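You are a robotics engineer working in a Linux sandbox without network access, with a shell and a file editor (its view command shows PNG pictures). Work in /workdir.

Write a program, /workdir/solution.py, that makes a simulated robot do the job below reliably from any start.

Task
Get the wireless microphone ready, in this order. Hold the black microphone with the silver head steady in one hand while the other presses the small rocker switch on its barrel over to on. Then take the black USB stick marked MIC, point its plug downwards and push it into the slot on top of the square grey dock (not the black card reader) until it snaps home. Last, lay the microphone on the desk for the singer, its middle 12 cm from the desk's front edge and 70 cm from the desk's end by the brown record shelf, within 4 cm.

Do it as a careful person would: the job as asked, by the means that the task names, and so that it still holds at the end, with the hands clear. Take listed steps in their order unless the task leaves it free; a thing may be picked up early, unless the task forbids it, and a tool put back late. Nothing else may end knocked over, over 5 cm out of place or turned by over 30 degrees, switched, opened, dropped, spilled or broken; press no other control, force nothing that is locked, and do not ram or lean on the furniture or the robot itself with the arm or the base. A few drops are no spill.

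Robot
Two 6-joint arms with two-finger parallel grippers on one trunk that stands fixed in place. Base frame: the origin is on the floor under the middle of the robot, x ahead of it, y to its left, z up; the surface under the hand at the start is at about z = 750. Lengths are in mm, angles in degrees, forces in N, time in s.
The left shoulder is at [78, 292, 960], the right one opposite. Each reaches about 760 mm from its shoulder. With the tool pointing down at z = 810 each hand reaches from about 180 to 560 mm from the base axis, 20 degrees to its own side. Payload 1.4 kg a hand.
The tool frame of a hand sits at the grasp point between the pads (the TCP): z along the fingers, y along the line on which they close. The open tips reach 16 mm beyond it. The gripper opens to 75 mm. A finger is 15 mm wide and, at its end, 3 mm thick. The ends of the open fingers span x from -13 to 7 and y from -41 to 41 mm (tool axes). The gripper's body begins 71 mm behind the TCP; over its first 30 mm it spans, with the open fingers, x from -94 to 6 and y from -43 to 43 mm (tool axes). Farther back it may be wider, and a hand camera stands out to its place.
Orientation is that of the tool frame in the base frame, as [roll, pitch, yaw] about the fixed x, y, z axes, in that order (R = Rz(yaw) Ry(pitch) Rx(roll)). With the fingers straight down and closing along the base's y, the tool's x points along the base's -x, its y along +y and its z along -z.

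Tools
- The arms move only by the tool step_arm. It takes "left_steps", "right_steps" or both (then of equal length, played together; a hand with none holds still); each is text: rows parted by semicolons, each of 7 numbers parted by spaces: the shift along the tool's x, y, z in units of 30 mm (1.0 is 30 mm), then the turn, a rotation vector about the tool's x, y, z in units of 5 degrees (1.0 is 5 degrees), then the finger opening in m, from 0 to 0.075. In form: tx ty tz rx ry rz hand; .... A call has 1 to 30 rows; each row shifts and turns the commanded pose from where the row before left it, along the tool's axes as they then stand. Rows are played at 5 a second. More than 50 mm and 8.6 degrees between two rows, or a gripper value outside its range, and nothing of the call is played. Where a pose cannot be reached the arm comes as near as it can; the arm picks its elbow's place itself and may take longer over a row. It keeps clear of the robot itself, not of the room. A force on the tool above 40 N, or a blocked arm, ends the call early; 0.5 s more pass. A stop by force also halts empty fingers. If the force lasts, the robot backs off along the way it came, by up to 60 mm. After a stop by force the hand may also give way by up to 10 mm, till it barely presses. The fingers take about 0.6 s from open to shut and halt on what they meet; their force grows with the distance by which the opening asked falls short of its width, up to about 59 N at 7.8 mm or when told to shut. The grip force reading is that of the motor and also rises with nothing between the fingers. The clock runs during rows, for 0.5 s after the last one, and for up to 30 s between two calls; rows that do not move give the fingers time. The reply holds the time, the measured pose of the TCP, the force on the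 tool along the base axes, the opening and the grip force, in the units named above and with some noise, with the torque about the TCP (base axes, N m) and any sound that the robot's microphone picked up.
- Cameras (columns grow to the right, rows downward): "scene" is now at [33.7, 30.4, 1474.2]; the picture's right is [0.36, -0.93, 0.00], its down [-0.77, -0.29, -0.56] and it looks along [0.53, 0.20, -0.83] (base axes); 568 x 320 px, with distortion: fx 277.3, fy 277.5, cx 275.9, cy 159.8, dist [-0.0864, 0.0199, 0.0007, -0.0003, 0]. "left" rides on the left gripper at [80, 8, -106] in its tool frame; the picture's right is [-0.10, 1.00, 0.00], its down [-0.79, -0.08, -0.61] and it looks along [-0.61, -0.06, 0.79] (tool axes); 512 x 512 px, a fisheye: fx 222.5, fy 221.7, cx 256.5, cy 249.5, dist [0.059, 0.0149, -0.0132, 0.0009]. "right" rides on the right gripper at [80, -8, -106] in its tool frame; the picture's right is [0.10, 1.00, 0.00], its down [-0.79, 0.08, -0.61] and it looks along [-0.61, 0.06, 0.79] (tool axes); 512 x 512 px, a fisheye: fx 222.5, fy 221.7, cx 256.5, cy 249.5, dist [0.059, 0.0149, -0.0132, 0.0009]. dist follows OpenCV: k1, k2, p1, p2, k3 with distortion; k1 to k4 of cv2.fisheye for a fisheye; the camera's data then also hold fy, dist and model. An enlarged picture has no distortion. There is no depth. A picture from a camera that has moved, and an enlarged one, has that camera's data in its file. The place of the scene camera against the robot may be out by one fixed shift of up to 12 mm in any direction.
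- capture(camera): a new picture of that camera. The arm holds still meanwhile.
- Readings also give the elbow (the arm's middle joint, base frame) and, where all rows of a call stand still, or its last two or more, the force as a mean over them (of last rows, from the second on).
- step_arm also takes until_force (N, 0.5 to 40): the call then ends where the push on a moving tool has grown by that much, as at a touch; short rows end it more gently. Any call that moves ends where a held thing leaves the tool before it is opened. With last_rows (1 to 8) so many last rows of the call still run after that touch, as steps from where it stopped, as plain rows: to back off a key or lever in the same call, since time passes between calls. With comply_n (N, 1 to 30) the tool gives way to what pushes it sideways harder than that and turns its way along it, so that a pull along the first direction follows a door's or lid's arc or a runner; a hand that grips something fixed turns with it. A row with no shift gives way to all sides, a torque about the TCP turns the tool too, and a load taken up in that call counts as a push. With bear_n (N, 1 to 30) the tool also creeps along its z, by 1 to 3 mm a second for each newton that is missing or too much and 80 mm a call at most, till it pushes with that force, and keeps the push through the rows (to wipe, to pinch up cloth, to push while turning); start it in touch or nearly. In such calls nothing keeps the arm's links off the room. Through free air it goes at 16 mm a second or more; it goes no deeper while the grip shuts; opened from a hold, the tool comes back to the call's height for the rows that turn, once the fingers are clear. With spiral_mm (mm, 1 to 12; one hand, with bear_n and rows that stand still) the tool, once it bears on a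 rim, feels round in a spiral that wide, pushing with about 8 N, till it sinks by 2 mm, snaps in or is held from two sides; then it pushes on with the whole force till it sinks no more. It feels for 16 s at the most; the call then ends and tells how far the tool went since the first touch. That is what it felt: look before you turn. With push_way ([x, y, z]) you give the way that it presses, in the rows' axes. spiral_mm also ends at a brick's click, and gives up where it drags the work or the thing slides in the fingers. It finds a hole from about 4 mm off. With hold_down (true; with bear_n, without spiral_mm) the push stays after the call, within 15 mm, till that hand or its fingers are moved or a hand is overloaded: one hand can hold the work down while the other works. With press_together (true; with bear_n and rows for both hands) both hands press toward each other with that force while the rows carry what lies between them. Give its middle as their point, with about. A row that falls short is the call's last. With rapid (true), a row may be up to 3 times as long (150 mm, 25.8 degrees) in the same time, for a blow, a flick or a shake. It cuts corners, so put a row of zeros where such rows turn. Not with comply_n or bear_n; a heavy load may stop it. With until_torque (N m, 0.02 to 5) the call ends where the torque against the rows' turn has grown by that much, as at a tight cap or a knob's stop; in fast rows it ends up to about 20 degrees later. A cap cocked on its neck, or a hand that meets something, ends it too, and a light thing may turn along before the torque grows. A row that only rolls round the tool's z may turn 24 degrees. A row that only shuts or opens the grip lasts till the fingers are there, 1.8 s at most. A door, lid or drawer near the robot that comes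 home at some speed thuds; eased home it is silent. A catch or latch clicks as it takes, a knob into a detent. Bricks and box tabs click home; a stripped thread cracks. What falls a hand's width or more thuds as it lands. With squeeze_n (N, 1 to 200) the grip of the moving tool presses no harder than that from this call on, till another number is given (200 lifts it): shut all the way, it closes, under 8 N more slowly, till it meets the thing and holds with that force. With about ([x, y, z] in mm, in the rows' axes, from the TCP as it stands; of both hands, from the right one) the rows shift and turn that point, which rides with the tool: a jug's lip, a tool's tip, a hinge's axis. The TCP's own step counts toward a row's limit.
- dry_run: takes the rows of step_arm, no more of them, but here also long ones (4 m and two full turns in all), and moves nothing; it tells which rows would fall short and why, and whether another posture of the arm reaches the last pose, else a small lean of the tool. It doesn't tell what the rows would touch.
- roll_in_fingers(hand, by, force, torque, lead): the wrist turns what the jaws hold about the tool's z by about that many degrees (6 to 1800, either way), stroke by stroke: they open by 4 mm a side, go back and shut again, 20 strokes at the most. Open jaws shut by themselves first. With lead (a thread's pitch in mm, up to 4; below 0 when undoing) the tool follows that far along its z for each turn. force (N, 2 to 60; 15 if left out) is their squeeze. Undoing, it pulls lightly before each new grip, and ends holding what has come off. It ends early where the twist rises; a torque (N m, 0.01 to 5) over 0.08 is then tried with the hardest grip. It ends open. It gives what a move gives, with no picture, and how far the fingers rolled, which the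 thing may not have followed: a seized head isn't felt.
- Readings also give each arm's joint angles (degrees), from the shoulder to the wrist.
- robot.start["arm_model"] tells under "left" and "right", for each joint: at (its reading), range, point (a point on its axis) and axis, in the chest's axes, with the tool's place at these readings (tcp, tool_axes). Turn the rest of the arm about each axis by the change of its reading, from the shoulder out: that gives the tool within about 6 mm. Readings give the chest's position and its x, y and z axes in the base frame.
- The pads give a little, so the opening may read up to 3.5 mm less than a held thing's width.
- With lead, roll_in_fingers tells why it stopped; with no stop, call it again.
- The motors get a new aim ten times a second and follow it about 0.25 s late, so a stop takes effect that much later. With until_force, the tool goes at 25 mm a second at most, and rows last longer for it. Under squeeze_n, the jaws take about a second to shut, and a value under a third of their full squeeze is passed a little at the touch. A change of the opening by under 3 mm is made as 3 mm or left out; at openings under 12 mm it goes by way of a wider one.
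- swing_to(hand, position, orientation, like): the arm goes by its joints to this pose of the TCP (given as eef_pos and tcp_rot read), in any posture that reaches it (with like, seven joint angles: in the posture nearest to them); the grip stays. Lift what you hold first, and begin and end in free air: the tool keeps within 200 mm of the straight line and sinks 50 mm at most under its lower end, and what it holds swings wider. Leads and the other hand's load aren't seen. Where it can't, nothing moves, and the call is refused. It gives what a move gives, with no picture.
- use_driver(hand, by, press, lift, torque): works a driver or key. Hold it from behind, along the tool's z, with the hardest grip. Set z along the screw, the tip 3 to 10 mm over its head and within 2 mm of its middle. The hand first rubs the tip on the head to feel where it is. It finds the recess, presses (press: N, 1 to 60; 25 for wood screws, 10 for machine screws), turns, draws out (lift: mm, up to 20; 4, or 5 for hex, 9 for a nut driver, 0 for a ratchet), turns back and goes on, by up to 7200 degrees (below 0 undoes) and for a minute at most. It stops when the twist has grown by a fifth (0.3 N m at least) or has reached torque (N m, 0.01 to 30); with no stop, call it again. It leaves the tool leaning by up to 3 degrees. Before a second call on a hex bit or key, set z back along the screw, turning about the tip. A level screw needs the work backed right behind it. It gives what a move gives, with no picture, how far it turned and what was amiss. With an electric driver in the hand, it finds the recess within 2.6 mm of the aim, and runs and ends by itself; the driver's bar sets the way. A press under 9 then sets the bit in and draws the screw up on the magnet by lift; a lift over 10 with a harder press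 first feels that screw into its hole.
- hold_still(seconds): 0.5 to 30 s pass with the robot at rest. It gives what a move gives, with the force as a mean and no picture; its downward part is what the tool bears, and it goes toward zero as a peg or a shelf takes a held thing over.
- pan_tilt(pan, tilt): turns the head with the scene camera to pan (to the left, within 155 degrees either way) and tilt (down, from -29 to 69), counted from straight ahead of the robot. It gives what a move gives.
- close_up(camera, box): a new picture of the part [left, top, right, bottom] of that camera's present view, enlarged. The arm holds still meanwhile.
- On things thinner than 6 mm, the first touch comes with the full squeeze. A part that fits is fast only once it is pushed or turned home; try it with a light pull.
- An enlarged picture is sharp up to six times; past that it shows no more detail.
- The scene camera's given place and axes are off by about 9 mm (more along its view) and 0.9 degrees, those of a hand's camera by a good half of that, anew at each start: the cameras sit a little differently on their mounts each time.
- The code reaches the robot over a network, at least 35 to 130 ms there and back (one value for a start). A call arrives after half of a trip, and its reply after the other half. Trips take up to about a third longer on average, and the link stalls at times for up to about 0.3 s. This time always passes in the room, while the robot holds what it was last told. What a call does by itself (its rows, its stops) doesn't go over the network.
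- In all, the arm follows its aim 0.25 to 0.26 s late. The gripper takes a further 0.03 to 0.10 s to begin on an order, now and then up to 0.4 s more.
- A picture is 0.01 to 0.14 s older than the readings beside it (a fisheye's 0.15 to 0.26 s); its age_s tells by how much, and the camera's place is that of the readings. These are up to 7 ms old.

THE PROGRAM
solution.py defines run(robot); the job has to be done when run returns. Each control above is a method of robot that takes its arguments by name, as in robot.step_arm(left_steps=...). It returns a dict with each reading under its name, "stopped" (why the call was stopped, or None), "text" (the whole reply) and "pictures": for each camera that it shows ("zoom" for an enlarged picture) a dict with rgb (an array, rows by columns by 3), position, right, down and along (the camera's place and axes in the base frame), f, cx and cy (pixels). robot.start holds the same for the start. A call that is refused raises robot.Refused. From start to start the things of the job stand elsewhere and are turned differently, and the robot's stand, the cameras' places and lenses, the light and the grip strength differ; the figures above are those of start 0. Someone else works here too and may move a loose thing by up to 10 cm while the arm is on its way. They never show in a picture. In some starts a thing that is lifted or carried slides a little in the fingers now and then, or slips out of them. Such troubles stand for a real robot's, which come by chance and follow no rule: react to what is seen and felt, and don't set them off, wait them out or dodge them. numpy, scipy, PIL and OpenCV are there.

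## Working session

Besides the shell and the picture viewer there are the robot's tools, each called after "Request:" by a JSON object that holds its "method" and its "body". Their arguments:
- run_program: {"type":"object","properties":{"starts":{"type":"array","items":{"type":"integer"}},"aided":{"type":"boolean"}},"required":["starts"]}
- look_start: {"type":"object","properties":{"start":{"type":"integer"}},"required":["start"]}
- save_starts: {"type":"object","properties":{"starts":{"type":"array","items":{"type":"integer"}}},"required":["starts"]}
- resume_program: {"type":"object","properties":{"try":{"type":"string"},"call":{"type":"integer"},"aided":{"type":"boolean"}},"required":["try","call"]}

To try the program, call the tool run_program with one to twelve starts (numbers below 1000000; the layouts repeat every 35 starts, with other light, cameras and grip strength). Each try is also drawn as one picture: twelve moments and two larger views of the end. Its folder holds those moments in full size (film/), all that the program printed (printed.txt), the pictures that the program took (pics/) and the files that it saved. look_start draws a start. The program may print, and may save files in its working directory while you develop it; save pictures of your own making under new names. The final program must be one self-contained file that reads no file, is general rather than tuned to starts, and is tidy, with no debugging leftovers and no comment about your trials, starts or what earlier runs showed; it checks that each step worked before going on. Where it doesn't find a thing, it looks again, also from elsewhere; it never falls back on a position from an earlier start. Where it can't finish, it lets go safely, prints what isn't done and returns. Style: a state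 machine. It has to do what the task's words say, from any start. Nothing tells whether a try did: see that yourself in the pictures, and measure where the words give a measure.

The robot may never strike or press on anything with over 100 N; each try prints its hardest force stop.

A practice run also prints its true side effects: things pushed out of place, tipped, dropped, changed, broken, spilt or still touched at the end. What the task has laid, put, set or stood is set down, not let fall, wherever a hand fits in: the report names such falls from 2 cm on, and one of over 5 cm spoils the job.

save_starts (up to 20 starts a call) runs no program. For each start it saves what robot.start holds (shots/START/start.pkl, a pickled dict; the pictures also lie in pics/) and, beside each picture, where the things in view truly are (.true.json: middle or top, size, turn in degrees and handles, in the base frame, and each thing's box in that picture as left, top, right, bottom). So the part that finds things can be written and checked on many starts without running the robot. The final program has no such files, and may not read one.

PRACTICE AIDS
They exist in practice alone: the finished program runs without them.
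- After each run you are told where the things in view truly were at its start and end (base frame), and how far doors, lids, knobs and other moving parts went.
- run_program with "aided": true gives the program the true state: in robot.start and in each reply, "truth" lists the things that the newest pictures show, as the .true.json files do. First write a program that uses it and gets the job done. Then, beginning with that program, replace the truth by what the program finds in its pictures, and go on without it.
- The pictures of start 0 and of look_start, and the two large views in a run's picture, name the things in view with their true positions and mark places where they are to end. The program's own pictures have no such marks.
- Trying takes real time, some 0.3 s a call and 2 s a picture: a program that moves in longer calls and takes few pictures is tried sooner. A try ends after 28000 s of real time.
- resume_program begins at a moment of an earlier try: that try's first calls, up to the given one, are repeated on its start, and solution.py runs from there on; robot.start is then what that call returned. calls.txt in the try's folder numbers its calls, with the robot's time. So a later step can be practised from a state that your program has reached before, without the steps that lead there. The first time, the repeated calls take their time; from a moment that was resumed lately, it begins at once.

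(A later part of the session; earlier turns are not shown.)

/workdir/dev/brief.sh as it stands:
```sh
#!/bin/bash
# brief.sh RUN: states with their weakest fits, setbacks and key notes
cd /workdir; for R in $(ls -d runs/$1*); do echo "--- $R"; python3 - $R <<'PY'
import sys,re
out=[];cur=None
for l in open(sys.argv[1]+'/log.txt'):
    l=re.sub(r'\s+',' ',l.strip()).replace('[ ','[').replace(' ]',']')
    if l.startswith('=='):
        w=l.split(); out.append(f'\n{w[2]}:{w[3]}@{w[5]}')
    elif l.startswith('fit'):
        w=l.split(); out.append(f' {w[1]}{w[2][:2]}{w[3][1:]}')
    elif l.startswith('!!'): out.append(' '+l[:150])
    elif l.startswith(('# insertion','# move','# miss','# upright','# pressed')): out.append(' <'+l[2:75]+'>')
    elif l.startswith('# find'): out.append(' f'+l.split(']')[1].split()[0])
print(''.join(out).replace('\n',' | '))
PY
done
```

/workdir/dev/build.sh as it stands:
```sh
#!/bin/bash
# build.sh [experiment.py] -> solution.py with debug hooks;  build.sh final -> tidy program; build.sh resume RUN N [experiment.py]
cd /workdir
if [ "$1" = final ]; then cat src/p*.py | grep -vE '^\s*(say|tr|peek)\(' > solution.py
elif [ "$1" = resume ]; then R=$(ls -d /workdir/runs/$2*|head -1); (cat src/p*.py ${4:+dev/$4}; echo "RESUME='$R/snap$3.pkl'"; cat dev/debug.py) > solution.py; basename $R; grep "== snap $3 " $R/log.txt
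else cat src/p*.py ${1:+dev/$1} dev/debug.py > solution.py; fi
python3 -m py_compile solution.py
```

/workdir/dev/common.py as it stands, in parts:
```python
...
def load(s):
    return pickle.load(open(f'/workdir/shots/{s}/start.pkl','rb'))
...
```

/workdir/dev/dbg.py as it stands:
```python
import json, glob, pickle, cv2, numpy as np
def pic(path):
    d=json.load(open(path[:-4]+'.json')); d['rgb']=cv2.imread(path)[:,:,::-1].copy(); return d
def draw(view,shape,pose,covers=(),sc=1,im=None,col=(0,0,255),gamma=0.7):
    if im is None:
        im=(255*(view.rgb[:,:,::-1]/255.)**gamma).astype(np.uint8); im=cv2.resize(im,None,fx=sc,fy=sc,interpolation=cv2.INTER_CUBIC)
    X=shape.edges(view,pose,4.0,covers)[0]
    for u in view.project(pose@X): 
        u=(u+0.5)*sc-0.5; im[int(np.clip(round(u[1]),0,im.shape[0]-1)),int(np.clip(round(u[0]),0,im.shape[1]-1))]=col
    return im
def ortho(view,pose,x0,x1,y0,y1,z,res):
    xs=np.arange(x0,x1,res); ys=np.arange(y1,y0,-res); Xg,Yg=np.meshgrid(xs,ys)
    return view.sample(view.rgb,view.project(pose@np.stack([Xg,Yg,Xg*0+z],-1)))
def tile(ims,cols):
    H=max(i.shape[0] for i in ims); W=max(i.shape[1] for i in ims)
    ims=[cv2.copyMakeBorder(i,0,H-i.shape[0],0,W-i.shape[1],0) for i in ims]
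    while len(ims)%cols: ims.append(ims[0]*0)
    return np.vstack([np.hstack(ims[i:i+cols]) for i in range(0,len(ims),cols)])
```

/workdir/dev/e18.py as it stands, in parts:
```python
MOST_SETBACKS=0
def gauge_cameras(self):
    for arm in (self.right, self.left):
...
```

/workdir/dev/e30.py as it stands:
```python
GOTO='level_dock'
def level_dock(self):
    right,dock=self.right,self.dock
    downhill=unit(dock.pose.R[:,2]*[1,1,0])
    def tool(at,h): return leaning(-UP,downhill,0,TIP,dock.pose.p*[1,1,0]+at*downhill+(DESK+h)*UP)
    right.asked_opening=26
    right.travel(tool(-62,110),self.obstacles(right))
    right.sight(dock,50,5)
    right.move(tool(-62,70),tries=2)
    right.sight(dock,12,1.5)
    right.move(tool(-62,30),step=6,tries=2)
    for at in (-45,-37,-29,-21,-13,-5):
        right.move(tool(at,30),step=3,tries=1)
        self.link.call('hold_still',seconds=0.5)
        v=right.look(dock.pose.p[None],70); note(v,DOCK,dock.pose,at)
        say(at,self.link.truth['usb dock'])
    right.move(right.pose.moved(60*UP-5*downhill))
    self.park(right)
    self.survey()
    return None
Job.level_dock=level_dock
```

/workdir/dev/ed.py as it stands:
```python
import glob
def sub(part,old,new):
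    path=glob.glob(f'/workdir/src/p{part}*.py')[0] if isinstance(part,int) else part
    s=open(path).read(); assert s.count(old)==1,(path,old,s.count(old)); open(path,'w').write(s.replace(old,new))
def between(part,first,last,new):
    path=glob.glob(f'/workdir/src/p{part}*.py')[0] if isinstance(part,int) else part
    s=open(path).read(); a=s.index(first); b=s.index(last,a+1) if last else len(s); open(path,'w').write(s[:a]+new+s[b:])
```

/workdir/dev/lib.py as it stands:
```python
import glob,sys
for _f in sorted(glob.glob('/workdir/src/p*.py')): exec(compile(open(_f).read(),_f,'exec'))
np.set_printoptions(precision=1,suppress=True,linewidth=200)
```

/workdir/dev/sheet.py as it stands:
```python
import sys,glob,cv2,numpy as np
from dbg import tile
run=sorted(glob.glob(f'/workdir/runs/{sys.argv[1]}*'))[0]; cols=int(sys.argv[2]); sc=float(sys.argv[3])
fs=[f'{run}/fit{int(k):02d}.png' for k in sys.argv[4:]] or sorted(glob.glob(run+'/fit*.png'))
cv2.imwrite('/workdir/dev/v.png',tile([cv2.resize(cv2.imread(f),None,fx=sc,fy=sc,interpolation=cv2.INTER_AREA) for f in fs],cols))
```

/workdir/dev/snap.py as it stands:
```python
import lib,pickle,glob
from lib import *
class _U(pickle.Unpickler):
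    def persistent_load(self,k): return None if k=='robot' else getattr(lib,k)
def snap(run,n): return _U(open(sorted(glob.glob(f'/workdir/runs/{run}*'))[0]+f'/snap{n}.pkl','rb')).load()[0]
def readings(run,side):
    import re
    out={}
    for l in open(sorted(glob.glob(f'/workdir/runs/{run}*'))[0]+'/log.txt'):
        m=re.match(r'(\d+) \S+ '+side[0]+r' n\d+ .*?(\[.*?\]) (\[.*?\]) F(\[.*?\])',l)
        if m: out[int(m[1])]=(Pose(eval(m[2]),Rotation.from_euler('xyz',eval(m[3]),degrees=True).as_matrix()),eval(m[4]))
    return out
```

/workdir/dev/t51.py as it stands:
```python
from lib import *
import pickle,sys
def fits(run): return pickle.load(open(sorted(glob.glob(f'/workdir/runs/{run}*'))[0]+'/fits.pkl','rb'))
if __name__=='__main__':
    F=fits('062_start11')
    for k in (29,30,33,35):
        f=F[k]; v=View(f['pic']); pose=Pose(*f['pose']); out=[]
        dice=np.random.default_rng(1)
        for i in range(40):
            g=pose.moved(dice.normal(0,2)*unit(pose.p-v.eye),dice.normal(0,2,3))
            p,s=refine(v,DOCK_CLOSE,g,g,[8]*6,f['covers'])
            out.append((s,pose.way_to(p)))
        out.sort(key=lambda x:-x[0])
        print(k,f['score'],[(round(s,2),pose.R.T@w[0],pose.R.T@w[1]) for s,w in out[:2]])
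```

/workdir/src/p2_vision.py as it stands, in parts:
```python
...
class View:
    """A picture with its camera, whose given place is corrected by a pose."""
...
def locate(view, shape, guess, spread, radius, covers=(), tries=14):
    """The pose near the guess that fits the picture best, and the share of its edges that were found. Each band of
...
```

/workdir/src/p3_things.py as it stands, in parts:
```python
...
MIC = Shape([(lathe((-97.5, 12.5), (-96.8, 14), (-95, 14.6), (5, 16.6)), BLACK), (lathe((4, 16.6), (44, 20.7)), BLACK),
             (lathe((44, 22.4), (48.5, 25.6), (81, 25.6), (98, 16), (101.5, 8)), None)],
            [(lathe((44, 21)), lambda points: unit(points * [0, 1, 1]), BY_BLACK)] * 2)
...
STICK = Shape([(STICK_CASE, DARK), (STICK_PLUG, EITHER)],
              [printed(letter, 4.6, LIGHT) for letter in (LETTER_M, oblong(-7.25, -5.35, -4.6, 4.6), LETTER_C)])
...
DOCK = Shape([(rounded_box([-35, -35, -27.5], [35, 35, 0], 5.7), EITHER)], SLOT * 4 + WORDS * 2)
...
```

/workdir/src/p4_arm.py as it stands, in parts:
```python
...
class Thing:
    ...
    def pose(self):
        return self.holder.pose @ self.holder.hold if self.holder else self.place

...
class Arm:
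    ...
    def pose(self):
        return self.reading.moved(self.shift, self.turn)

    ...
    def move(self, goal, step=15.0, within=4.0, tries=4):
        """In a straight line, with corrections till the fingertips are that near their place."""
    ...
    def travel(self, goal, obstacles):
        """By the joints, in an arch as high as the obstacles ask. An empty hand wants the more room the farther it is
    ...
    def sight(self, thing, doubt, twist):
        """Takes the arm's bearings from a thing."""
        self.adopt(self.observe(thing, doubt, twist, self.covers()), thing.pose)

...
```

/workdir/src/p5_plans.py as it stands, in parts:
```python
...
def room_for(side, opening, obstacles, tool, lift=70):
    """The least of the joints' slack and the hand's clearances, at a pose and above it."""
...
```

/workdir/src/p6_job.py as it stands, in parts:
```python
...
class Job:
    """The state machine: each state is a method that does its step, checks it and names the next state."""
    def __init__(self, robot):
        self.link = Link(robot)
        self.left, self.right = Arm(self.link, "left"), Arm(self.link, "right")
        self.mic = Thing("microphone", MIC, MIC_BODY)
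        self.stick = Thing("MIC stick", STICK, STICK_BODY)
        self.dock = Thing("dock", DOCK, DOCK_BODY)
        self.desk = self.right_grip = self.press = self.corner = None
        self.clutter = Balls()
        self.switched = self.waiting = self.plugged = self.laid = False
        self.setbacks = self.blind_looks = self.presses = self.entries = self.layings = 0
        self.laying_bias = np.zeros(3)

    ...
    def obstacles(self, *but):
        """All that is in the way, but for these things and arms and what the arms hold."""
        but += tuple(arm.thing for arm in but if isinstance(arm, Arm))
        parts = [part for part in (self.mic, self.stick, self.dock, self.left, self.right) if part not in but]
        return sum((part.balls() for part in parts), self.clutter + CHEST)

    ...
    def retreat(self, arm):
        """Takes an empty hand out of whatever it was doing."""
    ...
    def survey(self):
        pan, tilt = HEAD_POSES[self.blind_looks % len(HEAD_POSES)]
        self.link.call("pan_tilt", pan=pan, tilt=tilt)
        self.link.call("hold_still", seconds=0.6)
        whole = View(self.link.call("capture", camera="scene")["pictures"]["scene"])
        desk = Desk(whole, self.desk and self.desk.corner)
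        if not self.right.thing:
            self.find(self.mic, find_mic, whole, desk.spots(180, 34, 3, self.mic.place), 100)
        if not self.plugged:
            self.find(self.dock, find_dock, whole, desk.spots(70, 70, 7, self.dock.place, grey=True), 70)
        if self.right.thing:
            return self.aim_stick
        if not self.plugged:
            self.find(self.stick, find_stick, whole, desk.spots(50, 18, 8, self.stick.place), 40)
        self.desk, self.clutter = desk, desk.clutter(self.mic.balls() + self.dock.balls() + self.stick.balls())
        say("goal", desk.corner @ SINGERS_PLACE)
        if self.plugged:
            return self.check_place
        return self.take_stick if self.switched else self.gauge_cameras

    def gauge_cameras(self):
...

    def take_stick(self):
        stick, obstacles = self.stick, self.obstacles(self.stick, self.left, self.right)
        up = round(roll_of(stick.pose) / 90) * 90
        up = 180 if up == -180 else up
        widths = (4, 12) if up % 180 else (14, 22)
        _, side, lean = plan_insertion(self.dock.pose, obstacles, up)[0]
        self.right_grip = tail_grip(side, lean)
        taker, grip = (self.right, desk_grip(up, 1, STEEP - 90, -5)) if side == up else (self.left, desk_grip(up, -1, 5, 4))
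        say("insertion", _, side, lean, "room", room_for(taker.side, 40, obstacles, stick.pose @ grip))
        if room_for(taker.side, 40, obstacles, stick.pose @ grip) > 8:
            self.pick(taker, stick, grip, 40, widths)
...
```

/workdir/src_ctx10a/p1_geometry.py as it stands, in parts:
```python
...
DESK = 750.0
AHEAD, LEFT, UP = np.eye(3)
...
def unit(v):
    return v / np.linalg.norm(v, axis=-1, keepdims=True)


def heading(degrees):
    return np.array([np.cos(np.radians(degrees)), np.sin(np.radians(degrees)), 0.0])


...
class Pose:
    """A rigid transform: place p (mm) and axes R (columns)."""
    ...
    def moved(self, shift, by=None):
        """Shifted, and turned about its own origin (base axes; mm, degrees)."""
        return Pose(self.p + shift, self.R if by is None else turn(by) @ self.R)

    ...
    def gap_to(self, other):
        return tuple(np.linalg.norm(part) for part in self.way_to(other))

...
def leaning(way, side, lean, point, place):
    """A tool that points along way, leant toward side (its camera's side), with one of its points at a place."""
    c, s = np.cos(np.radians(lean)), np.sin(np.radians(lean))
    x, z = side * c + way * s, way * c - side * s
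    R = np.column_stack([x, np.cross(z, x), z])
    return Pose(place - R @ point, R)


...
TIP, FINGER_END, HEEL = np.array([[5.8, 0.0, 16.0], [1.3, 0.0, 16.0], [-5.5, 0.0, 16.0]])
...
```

```bash
cd /workdir; python3 - <<'EOF'
s=open('dev/e30.py').read()
s=s.replace("downhill,0,TIP","downhill,25,TIP").replace("    right,dock=self.right,self.dock\n","    right,dock=self.right,self.dock; self.waiting=False\n")
s+="MOST_SETBACKS=0\n"
open('dev/e30.py','w').write(s)
EOF
cat > /tmp/t.py <<'EOF'
from snap import *
job,name=snap('062_start11',8)[:2] if isinstance(snap('062_start11',8),tuple) else (snap('062_start11',8),0)
dock=job.dock; downhill=unit(dock.pose.R[:,2]*[1,1,0])
for side in ('left','right'):
  print(side,[round(room_for(side,26,job.obstacles(job.left,job.right,dock),leaning(-UP,downhill,l,TIP,dock.pose.p*[1,1,0]-62*downhill+(DESK+30)*UP),80)) for l in (0,10,20,25,30,40)])
EOF
cd dev; PYTHONPATH=. python3 /tmp/t.py; cd ..; dev/build.sh resume 062_start11 8 e30.py
```

```text
062_start11
== snap 8 take_stick call 99 t 160.4Traceback (most recent call last):
  File "/tmp/t.py", line 1, in <module>
    from snap import *
  File "/workdir/dev/snap.py", line 1, in <module>
    import lib,pickle,glob
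  File "/workdir/dev/lib.py", line 2, in <module>
    for _f in sorted(glob.glob('/workdir/src/p*.py')): exec(compile(open(_f).read(),_f,'exec'))
                                                       ~~~~^^^^^^^^^^^^^^^^^^^^^^^^^^^^^^^^^^^^
  File "/workdir/src/p1_geometry.py", line 3, in <module>
    import cv2
ModuleNotFoundError: No module named 'cv2'
```

```bash
cd /workdir/dev; echo $PYTHONPATH; cp /tmp/t.py t67.py; cat snap.py; python3 t67.py
```

```text
import lib,pickle,glob
from lib import *
class _U(pickle.Unpickler):
    def persistent_load(self,k): return None if k=='robot' else getattr(lib,k)
def snap(run,n): return _U(open(sorted(glob.glob(f'/workdir/runs/{run}*'))[0]+f'/snap{n}.pkl','rb')).load()[0]
def readings(run,side):
    import re
    out={}
    for l in open(sorted(glob.glob(f'/workdir/runs/{run}*'))[0]+'/log.txt'):
        m=re.match(r'(\d+) \S+ '+side[0]+r' n\d+ .*?(\[.*?\]) (\[.*?\]) F(\[.*?\])',l)
        if m: out[int(m[1])]=(Pose(eval(m[2]),Rotation.from_euler('xyz',eval(m[3]),degrees=True).as_matrix()),eval(m[4]))
    return out
left [-190, -190, -190, -190, -190, 0]
right [-190, -190, -190, -190, -190, 4]
```

```bash
cd /workdir; python3 - <<'EOF'
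s=open('dev/e30.py').read()
s=s.replace("downhill,25,TIP","downhill,48,TIP").replace("tool(-62,110)","tool(-35,125)").replace("tool(-62,70)","tool(-55,75)").replace("tool(-62,30)","tool(-64,38)").replace("(-45,-37,-29,-21,-13,-5)","(-54,-46,-38,-30,-22,-14)").replace("tool(at,30)","tool(at,33)")
s=s.replace("MOST_SETBACKS=0","MOST_SETBACKS=0\nJob.give_up=lambda self:None")
open('dev/e30.py','w').write(s)
EOF
cat > dev/t67.py <<'EOF'
from snap import *
job=snap('062_start11',8)
dock=job.dock; downhill=unit(dock.pose.R[:,2]*[1,1,0])
for at,h in ((-35,125),(-55,75),(-64,38),(-14,33)):
  print([round(room_for('right',26,job.obstacles(job.left,job.right,dock),leaning(-UP,downhill,l,TIP,dock.pose.p*[1,1,0]+at*downhill+(DESK+h)*UP),0)) for l in (30,40,48,55)])
EOF
cd dev; python3 t67.py; cd ..; dev/build.sh resume 062_start11 8 e30.py
```

```text
[-190, 9, 19, 27]
[-190, 9, 18, 26]
[-190, 8, 18, 25]
[9, 21, 28, 9]
062_start11
== snap 8 take_stick call 99 t 160.4
```

Request:
{"method": "resume_program", "body": {"try": "062_start11", "call": 99, "aided": true}}

```text
start 11: the program ran to its end; ended at 234 s after 34 calls; force stops 0; side effects: none; picture: runs/069_start11/film.png
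truly, at the start (base frame, mm): wireless microphone middle [487.0, 137.0, 772.0], turned -135.0 degrees; microphone switch middle [481.0, 159.0, 787.0], turned to -10.0 degrees (shut -10.0, open 10.0); usb dock middle [522.0, -14.0, 780.0], turned -130.0 degrees; pitch wheel middle [347.0, -368.0, 790.0], turned to -0.0 degrees (shut -40.0, open 40.0); octave down button middle [390.0, -409.0, 807.0], slid to -0.0 (shut 0.0, open 2.0); modulation wheel middle [326.0, -389.0, 790.0], turned to -0.0 degrees (shut 0.0, open 80.0); octave up button middle [369.0, -431.0, 807.0], slid to -0.0 (shut 0.0, open 2.0); volume slider middle [303.0, -412.0, 813.0], slid to 22.0 (shut 0.0, open 44.0); midi keyboard power switch middle [347.0, -454.0, 808.0], turned to 10.0 degrees (shut -10.0, open 10.0); usb stick middle [526.0, -316.0, 754.0], turned -73.0 degrees; usb stick middle [510.0, -204.0, 754.0], turned -65.0 degrees; first octave c key middle [287.0, -442.0, 799.0], turned to -0.0 degrees (shut 0.0, open 3.0); usb stick middle [546.0, -270.0, 754.0], turned -35.0 degrees; usb stick middle [550.0, -224.0, 754.0], turned -57.0 degrees; first octave c sharp key middle [302.0, -473.0, 804.0], turned to -0.0 degrees (shut 0.0, open 3.0); first octave d key middle [270.0, -462.0, 799.0], turned to -0.0 degrees (shut 0.0, open 3.0)
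truly, at the end (base frame, mm): wireless microphone middle [494.0, 150.0, 772.0], turned -136.0 degrees; usb dock middle [496.0, -17.0, 764.0], turned -128.0 degrees; first octave f sharp key middle [253.0, -524.0, 804.0], turned to -0.0 degrees (shut 0.0, open 3.0); first octave g sharp key middle [234.0, -544.0, 804.0], turned to -0.0 degrees (shut 0.0, open 3.0); first octave f key middle [236.0, -493.0, 799.0], turned to -0.0 degrees (shut 0.0, open 3.0); first octave g key middle [220.0, -512.0, 799.0], turned to -0.0 degrees (shut 0.0, open 3.0); first octave d sharp key middle [282.0, -494.0, 804.0], turned to -0.0 degrees (shut 0.0, open 3.0); first octave e key middle [251.0, -480.0, 799.0], turned to -0.0 degrees (shut 0.0, open 3.0); first octave a key middle [202.0, -531.0, 799.0], turned to -0.0 degrees (shut 0.0, open 3.0); first octave a sharp key middle [215.0, -564.0, 804.0], turned to -0.0 degrees (shut 0.0, open 3.0); first octave d key middle [270.0, -462.0, 799.0], turned to -0.0 degrees (shut 0.0, open 3.0); first octave c sharp key middle [302.0, -473.0, 804.0], turned to -0.0 degrees (shut 0.0, open 3.0); first octave b key middle [183.0, -548.0, 799.0], turned to -0.0 degrees (shut 0.0, open 3.0); first octave c key middle [287.0, -442.0, 799.0], turned to -0.0 degrees (shut 0.0, open 3.0); volume slider middle [303.0, -412.0, 813.0], slid to 22.0 (shut 0.0, open 44.0); second octave c key middle [171.0, -563.0, 799.0], turned to -0.0 degrees (shut 0.0, open 3.0)
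truly, parts that move: microphone switch turns from -10 (shut) to 10 (open) degrees: -10 at the start, -10 to 10 on the way, 10 at the end; pitch wheel turns from -40 (shut) to 40 (open) degrees: -0 at the start, -0 to -0 on the way, -0 at the end; octave down button slides from 0 (shut) to 2 (open) mm: -0 at the start, -0 to -0 on the way, -0 at the end; modulation wheel turns from 0 (shut) to 80 (open) degrees: -0 at the start, -0 to -0 on the way, -0 at the end; octave up button slides from 0 (shut) to 2 (open) mm: -0 at the start, -0 to -0 on the way, -0 at the end; volume slider slides from 0 (shut) to 44 (open) mm: 22 at the start, 22 to 22 on the way, 22 at the end; midi keyboard power switch turns from -10 (shut) to 10 (open) degrees: 10 at the start, 10 to 10 on the way, 10 at the end; first octave c key turns from 0 (shut) to 3 (open) degrees: -0 at the start, -0 to -0 on the way, -0 at the end
done: switch the microphone on
NOT done: plug the MIC stick into the dock
NOT done: lay the microphone at the singer's place
```

```bash
cd /workdir; grep -E "^#|fit" runs/069_start11/log.txt | sed -E "s/'size'.*'yaw'/yaw/; s/, 'foot.*//" | cut -c1-130; python3 dev/sheet.py 069_start11 4 0.5 1 2 4 6 | tail -1
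```

```text
# travel right 0 16 [174, 56]
   fit 0 dock 0.90 [-22.3  15.6   1. ] [ 2.2  2.  -3.9]
   fit 1 dock 0.78 [-3.2 -0.9  0.9] [0.2 2.1 0.7]
# -54 {'name': 'usb dock', 'centre': [519.0, -15.0, 779.0], yaw: -130.0, 'tilt': 20
# -46 {'name': 'usb dock', 'centre': [514.0, -17.0, 779.0], yaw: -130.0, 'tilt': 19
# -38 {'name': 'usb dock', 'centre': [509.0, -17.0, 778.0], yaw: -130.0, 'tilt': 18
# -30 {'name': 'usb dock', 'centre': [501.0, -16.0, 777.0], yaw: -129.0, 'tilt': 17
# -22 {'name': 'usb dock', 'centre': [501.0, -15.0, 764.0], yaw: -128.0, 'tilt': 0
# -14 {'name': 'usb dock', 'centre': [497.0, -17.0, 764.0], yaw: -128.0, 'tilt': 0
# travel right 0 11 [27, 181]
# find microphone [518.5 150.5 771.5] 0.92 (array([518.5, 150.3, 771.5]), -69, 0)
# find dock [543.3 -16.9 794.9] 0.97 (array([522.7, -22.1, 778.1]), -129, 1)
# find MIC stick [396.2  17.3 754.5] 0.91 (array([396. ,  17.1, 754.5]), -45, 0)
# goal [365.3 -35.6 750. ]
```

View /workdir/dev/v.png

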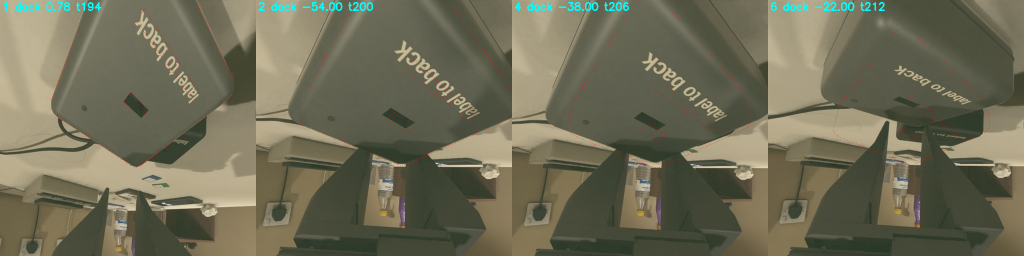

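```bash
cd /workdir/dev && cat > /tmp/ed1.py <<'EOF'
from ed import *
sub(6,'''    def take_stick(self):
        stick, obstacles = self.stick, self.obstacles(self.stick, self.left, self.right)
''','''    def level_dock(self):
        """A dock that lies aslant on something would rock under the plug: two fingers hook its high side and draw it off."""
        right, dock = self.right, self.dock
        downhill = unit(dock.pose.R[:, 2] * [1, 1, 0])

        def hook(behind, height):
            return leaning(-UP, downhill, 48, TIP, dock.pose.p * [1, 1, 0] - behind * downhill + (DESK + height) * UP)

        self.levelings += 1
        right.asked_opening = 26
        if room_for("right", 26, self.obstacles(right, dock), hook(68, 38)) < 0:
            return self.take_stick
        right.travel(hook(35, 125), self.obstacles(right))
        right.sight(dock, 50, 5)
        right.move(hook(55, 75), tries=2)
        right.sight(dock, 12, 1.5)
        right.move(hook(68, 38), step=6, tries=2)
        right.move(hook(18, 33), step=3, tries=1)
        self.retreat(right)
        return self.survey

    def take_stick(self):
        stick, obstacles = self.stick, self.obstacles(self.stick, self.left, self.right)
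''')
sub(6,'''        return self.take_stick if self.switched else self.gauge_cameras
''','''        if not self.switched:
            return self.gauge_cameras
        return self.level_dock if self.dock.pose.R[2, 2] < 0.97 and self.levelings < 2 else self.take_stick
''')
sub(6,'self.blind_looks = self.presses =','self.blind_looks = self.presses = self.levelings =')
EOF
PYTHONPATH=. python3 /tmp/ed1.py; cd ..
cat > dev/e31.py <<'EOF'
GOTO='recover'
MOST_SETBACKS=3
_rec=Job.recover
def recover(self):
    if not hasattr(self,'levelings'): self.levelings=0; self.waiting=True
    return _rec(self)
Job.recover=recover
_stop=Job.aim_stick
def enter_slot(self): return None
Job.enter_slot=enter_slot
EOF
for r in 32 33 34 56 57; do grep -h "# insertion" runs/067_start$r/log.txt | tail -1 | cut -c1-40; grep -h "enter_slot" runs/067_start$r/log.txt | head -1; done
```

```text
# insertion 12.627390257344228 90 55 roo
== snap 15 enter_slot call 196 t 323.0
# insertion 13.75 90 55 room 17.68264112
== snap 13 enter_slot call 156 t 280.3
# insertion 13.75 0 55 room 16.539636206
== snap 12 enter_slot call 141 t 228.6
# insertion 20.0 -90 30 room 20.31628399
== snap 12 enter_slot call 155 t 256.8
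# insertion 15.951119359730157 -90 45 ro
== snap 15 enter_slot call 157 t 270.9
```

```bash
cd /workdir; dev/build.sh resume 067_start56 12 e31.py
```

```text
067_start56
== snap 12 enter_slot call 155 t 256.8
```

Request:
{"method": "resume_program", "body": {"try": "067_start56", "call": 155, "aided": true}}

```text
start 56: the program ran to its end; ended at 445 s after 92 calls; force stops 0; side effects: receiver is still touched; picture: runs/070_start56/film.png
truly, at the start (base frame, mm): wireless microphone middle [487.0, 137.0, 772.0], turned -135.0 degrees; microphone switch middle [481.0, 159.0, 787.0], turned to -10.0 degrees (shut -10.0, open 10.0); usb dock middle [531.0, -66.0, 764.0], turned -152.0 degrees; pitch wheel middle [347.0, -368.0, 790.0], turned to -0.0 degrees (shut -40.0, open 40.0); octave down button middle [390.0, -409.0, 807.0], slid to -0.0 (shut 0.0, open 2.0); modulation wheel middle [326.0, -389.0, 790.0], turned to -0.0 degrees (shut 0.0, open 80.0); octave up button middle [369.0, -431.0, 807.0], slid to -0.0 (shut 0.0, open 2.0); volume slider middle [303.0, -412.0, 813.0], slid to 22.0 (shut 0.0, open 44.0); midi keyboard power switch middle [347.0, -454.0, 808.0], turned to 10.0 degrees (shut -10.0, open 10.0); usb stick middle [526.0, -316.0, 754.0], turned -73.0 degrees; usb stick middle [510.0, -204.0, 754.0], turned -65.0 degrees; usb stick middle [546.0, -270.0, 754.0], turned -35.0 degrees; first octave c key middle [287.0, -442.0, 799.0], turned to -0.0 degrees (shut 0.0, open 3.0); usb stick middle [550.0, -224.0, 754.0], turned -57.0 degrees; first octave c sharp key middle [302.0, -473.0, 804.0], turned to -0.0 degrees (shut 0.0, open 3.0); first octave d key middle [270.0, -462.0, 799.0], turned to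 -0.0 degrees (shut 0.0, open 3.0)
truly, at the end (base frame, mm): wireless microphone middle [491.0, 135.0, 772.0], turned -135.0 degrees; microphone switch middle [486.0, 157.0, 787.0], turned to 10.0 degrees (shut -10.0, open 10.0); usb dock middle [531.0, -66.0, 764.0], turned -152.0 degrees; microphone receiver middle [531.0, -66.0, 826.0], turned 28.0 degrees; reader cord middle [572.0, -42.0, 757.0]; card reader middle [587.0, 49.0, 763.0], turned -135.0 degrees; usb stick middle [510.0, -204.0, 754.0], turned -65.0 degrees; usb stick middle [550.0, -224.0, 754.0], turned -57.0 degrees; usb stick middle [546.0, -270.0, 754.0], turned -35.0 degrees; memory card middle [740.0, 25.0, 751.0], turned -125.0 degrees; usb stick middle [526.0, -316.0, 754.0], turned -73.0 degrees; memory card middle [781.0, 51.0, 751.0], turned -150.0 degrees; tape eject key middle [783.0, -212.0, 792.0], slid to -0.0 (shut 0.0, open 2.0); tape stop key middle [803.0, -192.0, 792.0], slid to -0.0 (shut 0.0, open 2.0); tape forward key middle [823.0, -173.0, 792.0], slid to -0.0 (shut 0.0, open 2.0); tape play key middle [843.0, -153.0, 792.0], slid to -0.0 (shut 0.0, open 2.0)
truly, parts that move: microphone switch turns from -10 (shut) to 10 (open) degrees: -10 at the start, -10 to 10 on the way, 10 at the end; pitch wheel turns from -40 (shut) to 40 (open) degrees: -0 at the start, -0 to -0 on the way, -0 at the end; octave down button slides from 0 (shut) to 2 (open) mm: -0 at the start, -0 to -0 on the way, -0 at the end; modulation wheel turns from 0 (shut) to 80 (open) degrees: -0 at the start, -0 to -0 on the way, -0 at the end; octave up button slides from 0 (shut) to 2 (open) mm: -0 at the start, -0 to -0 on the way, -0 at the end; volume slider slides from 0 (shut) to 44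 (open) mm: 22 at the start, 22 to 22 on the way, 22 at the end; midi keyboard power switch turns from -10 (shut) to 10 (open) degrees: 10 at the start, 10 to 10 on the way, 10 at the end; first octave c key turns from 0 (shut) to 3 (open) degrees: -0 at the start, -0 to -0 on the way, -0 at the end
done: switch the microphone on
NOT done: plug the MIC stick into the dock
NOT done: lay the microphone at the singer's place
```

```bash
cd /workdir; dev/brief.sh 070; grep -E "T rec|# find MIC|# touched" runs/070_start56/log.txt | cut -c1-140
```

```text
--- runs/070_start56
 | 0:recover@155 | 1:survey@165 f0.88 f0.89 f0.84 | 2:take_stick@171 <insertion 20.0 -90 30 room -135.1565894552247> <move stick 16.183724461192938 left (array([5.7, 0.1, 0.]), array([0. , 0.> 0st.90 1st.74 | 3:survey@190 f0.91 f0.88 f0.87 | 4:take_stick@196 <insertion 20.0 -90 30 room 19.50745102174841> 2st.97 3st.92 | 5:hand_over@207 4st.82 5st.00 6st.94 7ot.00 8st.96 9ot.00 10st.97 11ot.76 | 6:aim_stick@236 12st.00 13do.95 14do.90 15st.93 | 7:enter_slot@247
   T receiver [530, -69, 852] yaw -153.0 tilt 1
   T receiver [367, 23, 788] yaw 108.0 tilt 71
   T receiver [368, 22, 765] yaw 107.0 tilt 71
# find MIC stick [372.5   8.1 755.1] 0.84 (array([365.5,  13.4, 759.5]), 112, 90)
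# touched [ -5.5 -15.3   0.9] [ 0.6 -2.1  3. ] [ 0.6 -0.5  0. ]
   T receiver [366, 28, 773] yaw -15.0 tilt 91
   T receiver [376, 30, 773] yaw -145.0 tilt 91
   T receiver [376, 29, 760] yaw -147.0 tilt 90
# find MIC stick [371.2  13.4 759.5] 0.87 (array([374.6,  16.1, 759.5]), 61, 90)
# touched [ -1.4 -17.6  -0.1] [ 0.1 -1.7  3. ] [-0.7  1.   0. ]
   T receiver [376, 28, 787] yaw -160.0 tilt 90
   T receiver [373, 39, 822] yaw 92.0 tilt 41
   T receiver [326, -229, 815] yaw 18.0 tilt 32
   T receiver [524, -81, 861] yaw 30.0 tilt 5
   T receiver [531, -66, 826] yaw 28.0 tilt 1
```

```bash
cd /workdir; python3 - <<'EOF'
import glob,re
n=0
for R in sorted(glob.glob('runs/0[56]*/log.txt')):
    L=open(R).read().split('\n'); 
    if 'clear_hands' not in L[0]: continue
    n+=1; state=None; touched=False; last={}
    for l in L:
        if l.startswith('== snap'): state=l.split()[3]; touched=False
        if l.startswith('# touch'): touched=True
        m=re.match(r'\s+T (\w+) \[(.*?)\]',l)
        if m:
            p=[int(x) for x in m[2].split(',')]
            if m[1] in last and p[2]<790 and last[m[1]][2]<790:
                d=sum((a-b)**2 for a,b in zip(p,last[m[1]]))**.5
                if d>18 and (state in('survey','gauge_cameras','aim_stick') or state in('take_mic','take_stick') and not touched): print(R[5:16],state,m[1],last[m[1]],p)
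            last[m[1]]=p
print(n)
EOF
```

```text
52
```

```bash
cd /workdir/dev && cat > t68.py <<'EOF'
from t51 import *
import os,multiprocessing as mp
cv2.setNumThreads(1)
S=dict(mic=MIC,stick=STICK,dock=DOCK)
def one(R):
    out=[]; dice=np.random.default_rng(len(R)+int(R.split('start')[1])); done=set()
    for f in pickle.load(open(R+'/fits.pkl','rb')):
        if f['radius']!=50 or f['name'] in done: continue
        done.add(f['name']); v=View(f['pic']); p,s0=locate(v,S[f['name']],Pose(*f['guess']),f['spread'],50,f['covers']); out.append((f['name'],0,s0,0,0))
        for i in range(4):
            d=dice.uniform(35,100); g=Pose(*f['guess']).moved(d*heading(dice.uniform(0,360)),dice.choice([0,1])*dice.uniform(-30,30)*UP)
            q,s=locate(v,S[f['name']],g,f['spread'],50,f['covers']); e=p.gap_to(q)
            out.append((f['name'],d,s,*e))
    return out
Rs=[R for R in sorted(glob.glob('/workdir/runs/06[67]_*')) if os.path.exists(R+'/fits.pkl')]
res=[x for o in mp.Pool(2).map(one,Rs) for x in o]
for n in S:
    print(n,'true',sorted(round(s,2) for m,d,s,e,a in res if m==n and d==0)[:4])
    print(' right',sorted(round(s,2) for m,d,s,e,a in res if m==n and d and e<12 and a<8))
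    print(' wrong',[f'{s:.2f}/{e:.0f}/{a:.0f}' for s,e,a in sorted((s,e,a) for m,d,s,e,a in res if m==n and d and not(e<12 and a<8) and s>0.55)])
EOF
export OMP_NUM_THREADS=1 OPENBLAS_NUM_THREADS=1; time python3 t68.py
```

```text
Still running in the background as job /tmp/bash_jobs.1000/bd5fe3b0e971 (pid 13690).
```

```bash
cat /tmp/bash_jobs.1000/bd5fe3b0e971/stdout 2>/dev/null | tail -40; cat /tmp/bash_jobs.1000/bd5fe3b0e971/rc 2>/dev/null; ps aux | grep python | head; cd /workdir; wc -l src/*; cat dev/build.sh
```

```text
agent    13724  0.0  0.0   4320  2660 ?        S    06:48   0:00 grep python
  166 src/p1_geometry.py
  235 src/p2_vision.py
  213 src/p3_things.py
  345 src/p4_arm.py
  236 src/p5_plans.py
  483 src/p6_job.py
 1678 total
#!/bin/bash
# build.sh [experiment.py] -> solution.py with debug hooks;  build.sh final -> tidy program; build.sh resume RUN N [experiment.py]
cd /workdir
if [ "$1" = final ]; then cat src/p*.py | grep -vE '^\s*(say|tr|peek)\(' > solution.py
elif [ "$1" = resume ]; then R=$(ls -d /workdir/runs/$2*|head -1); (cat src/p*.py ${4:+dev/$4}; echo "RESUME='$R/snap$3.pkl'"; cat dev/debug.py) > solution.py; basename $R; grep "== snap $3 " $R/log.txt
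else cat src/p*.py ${1:+dev/$1} dev/debug.py > solution.py; fi
python3 -m py_compile solution.py
```

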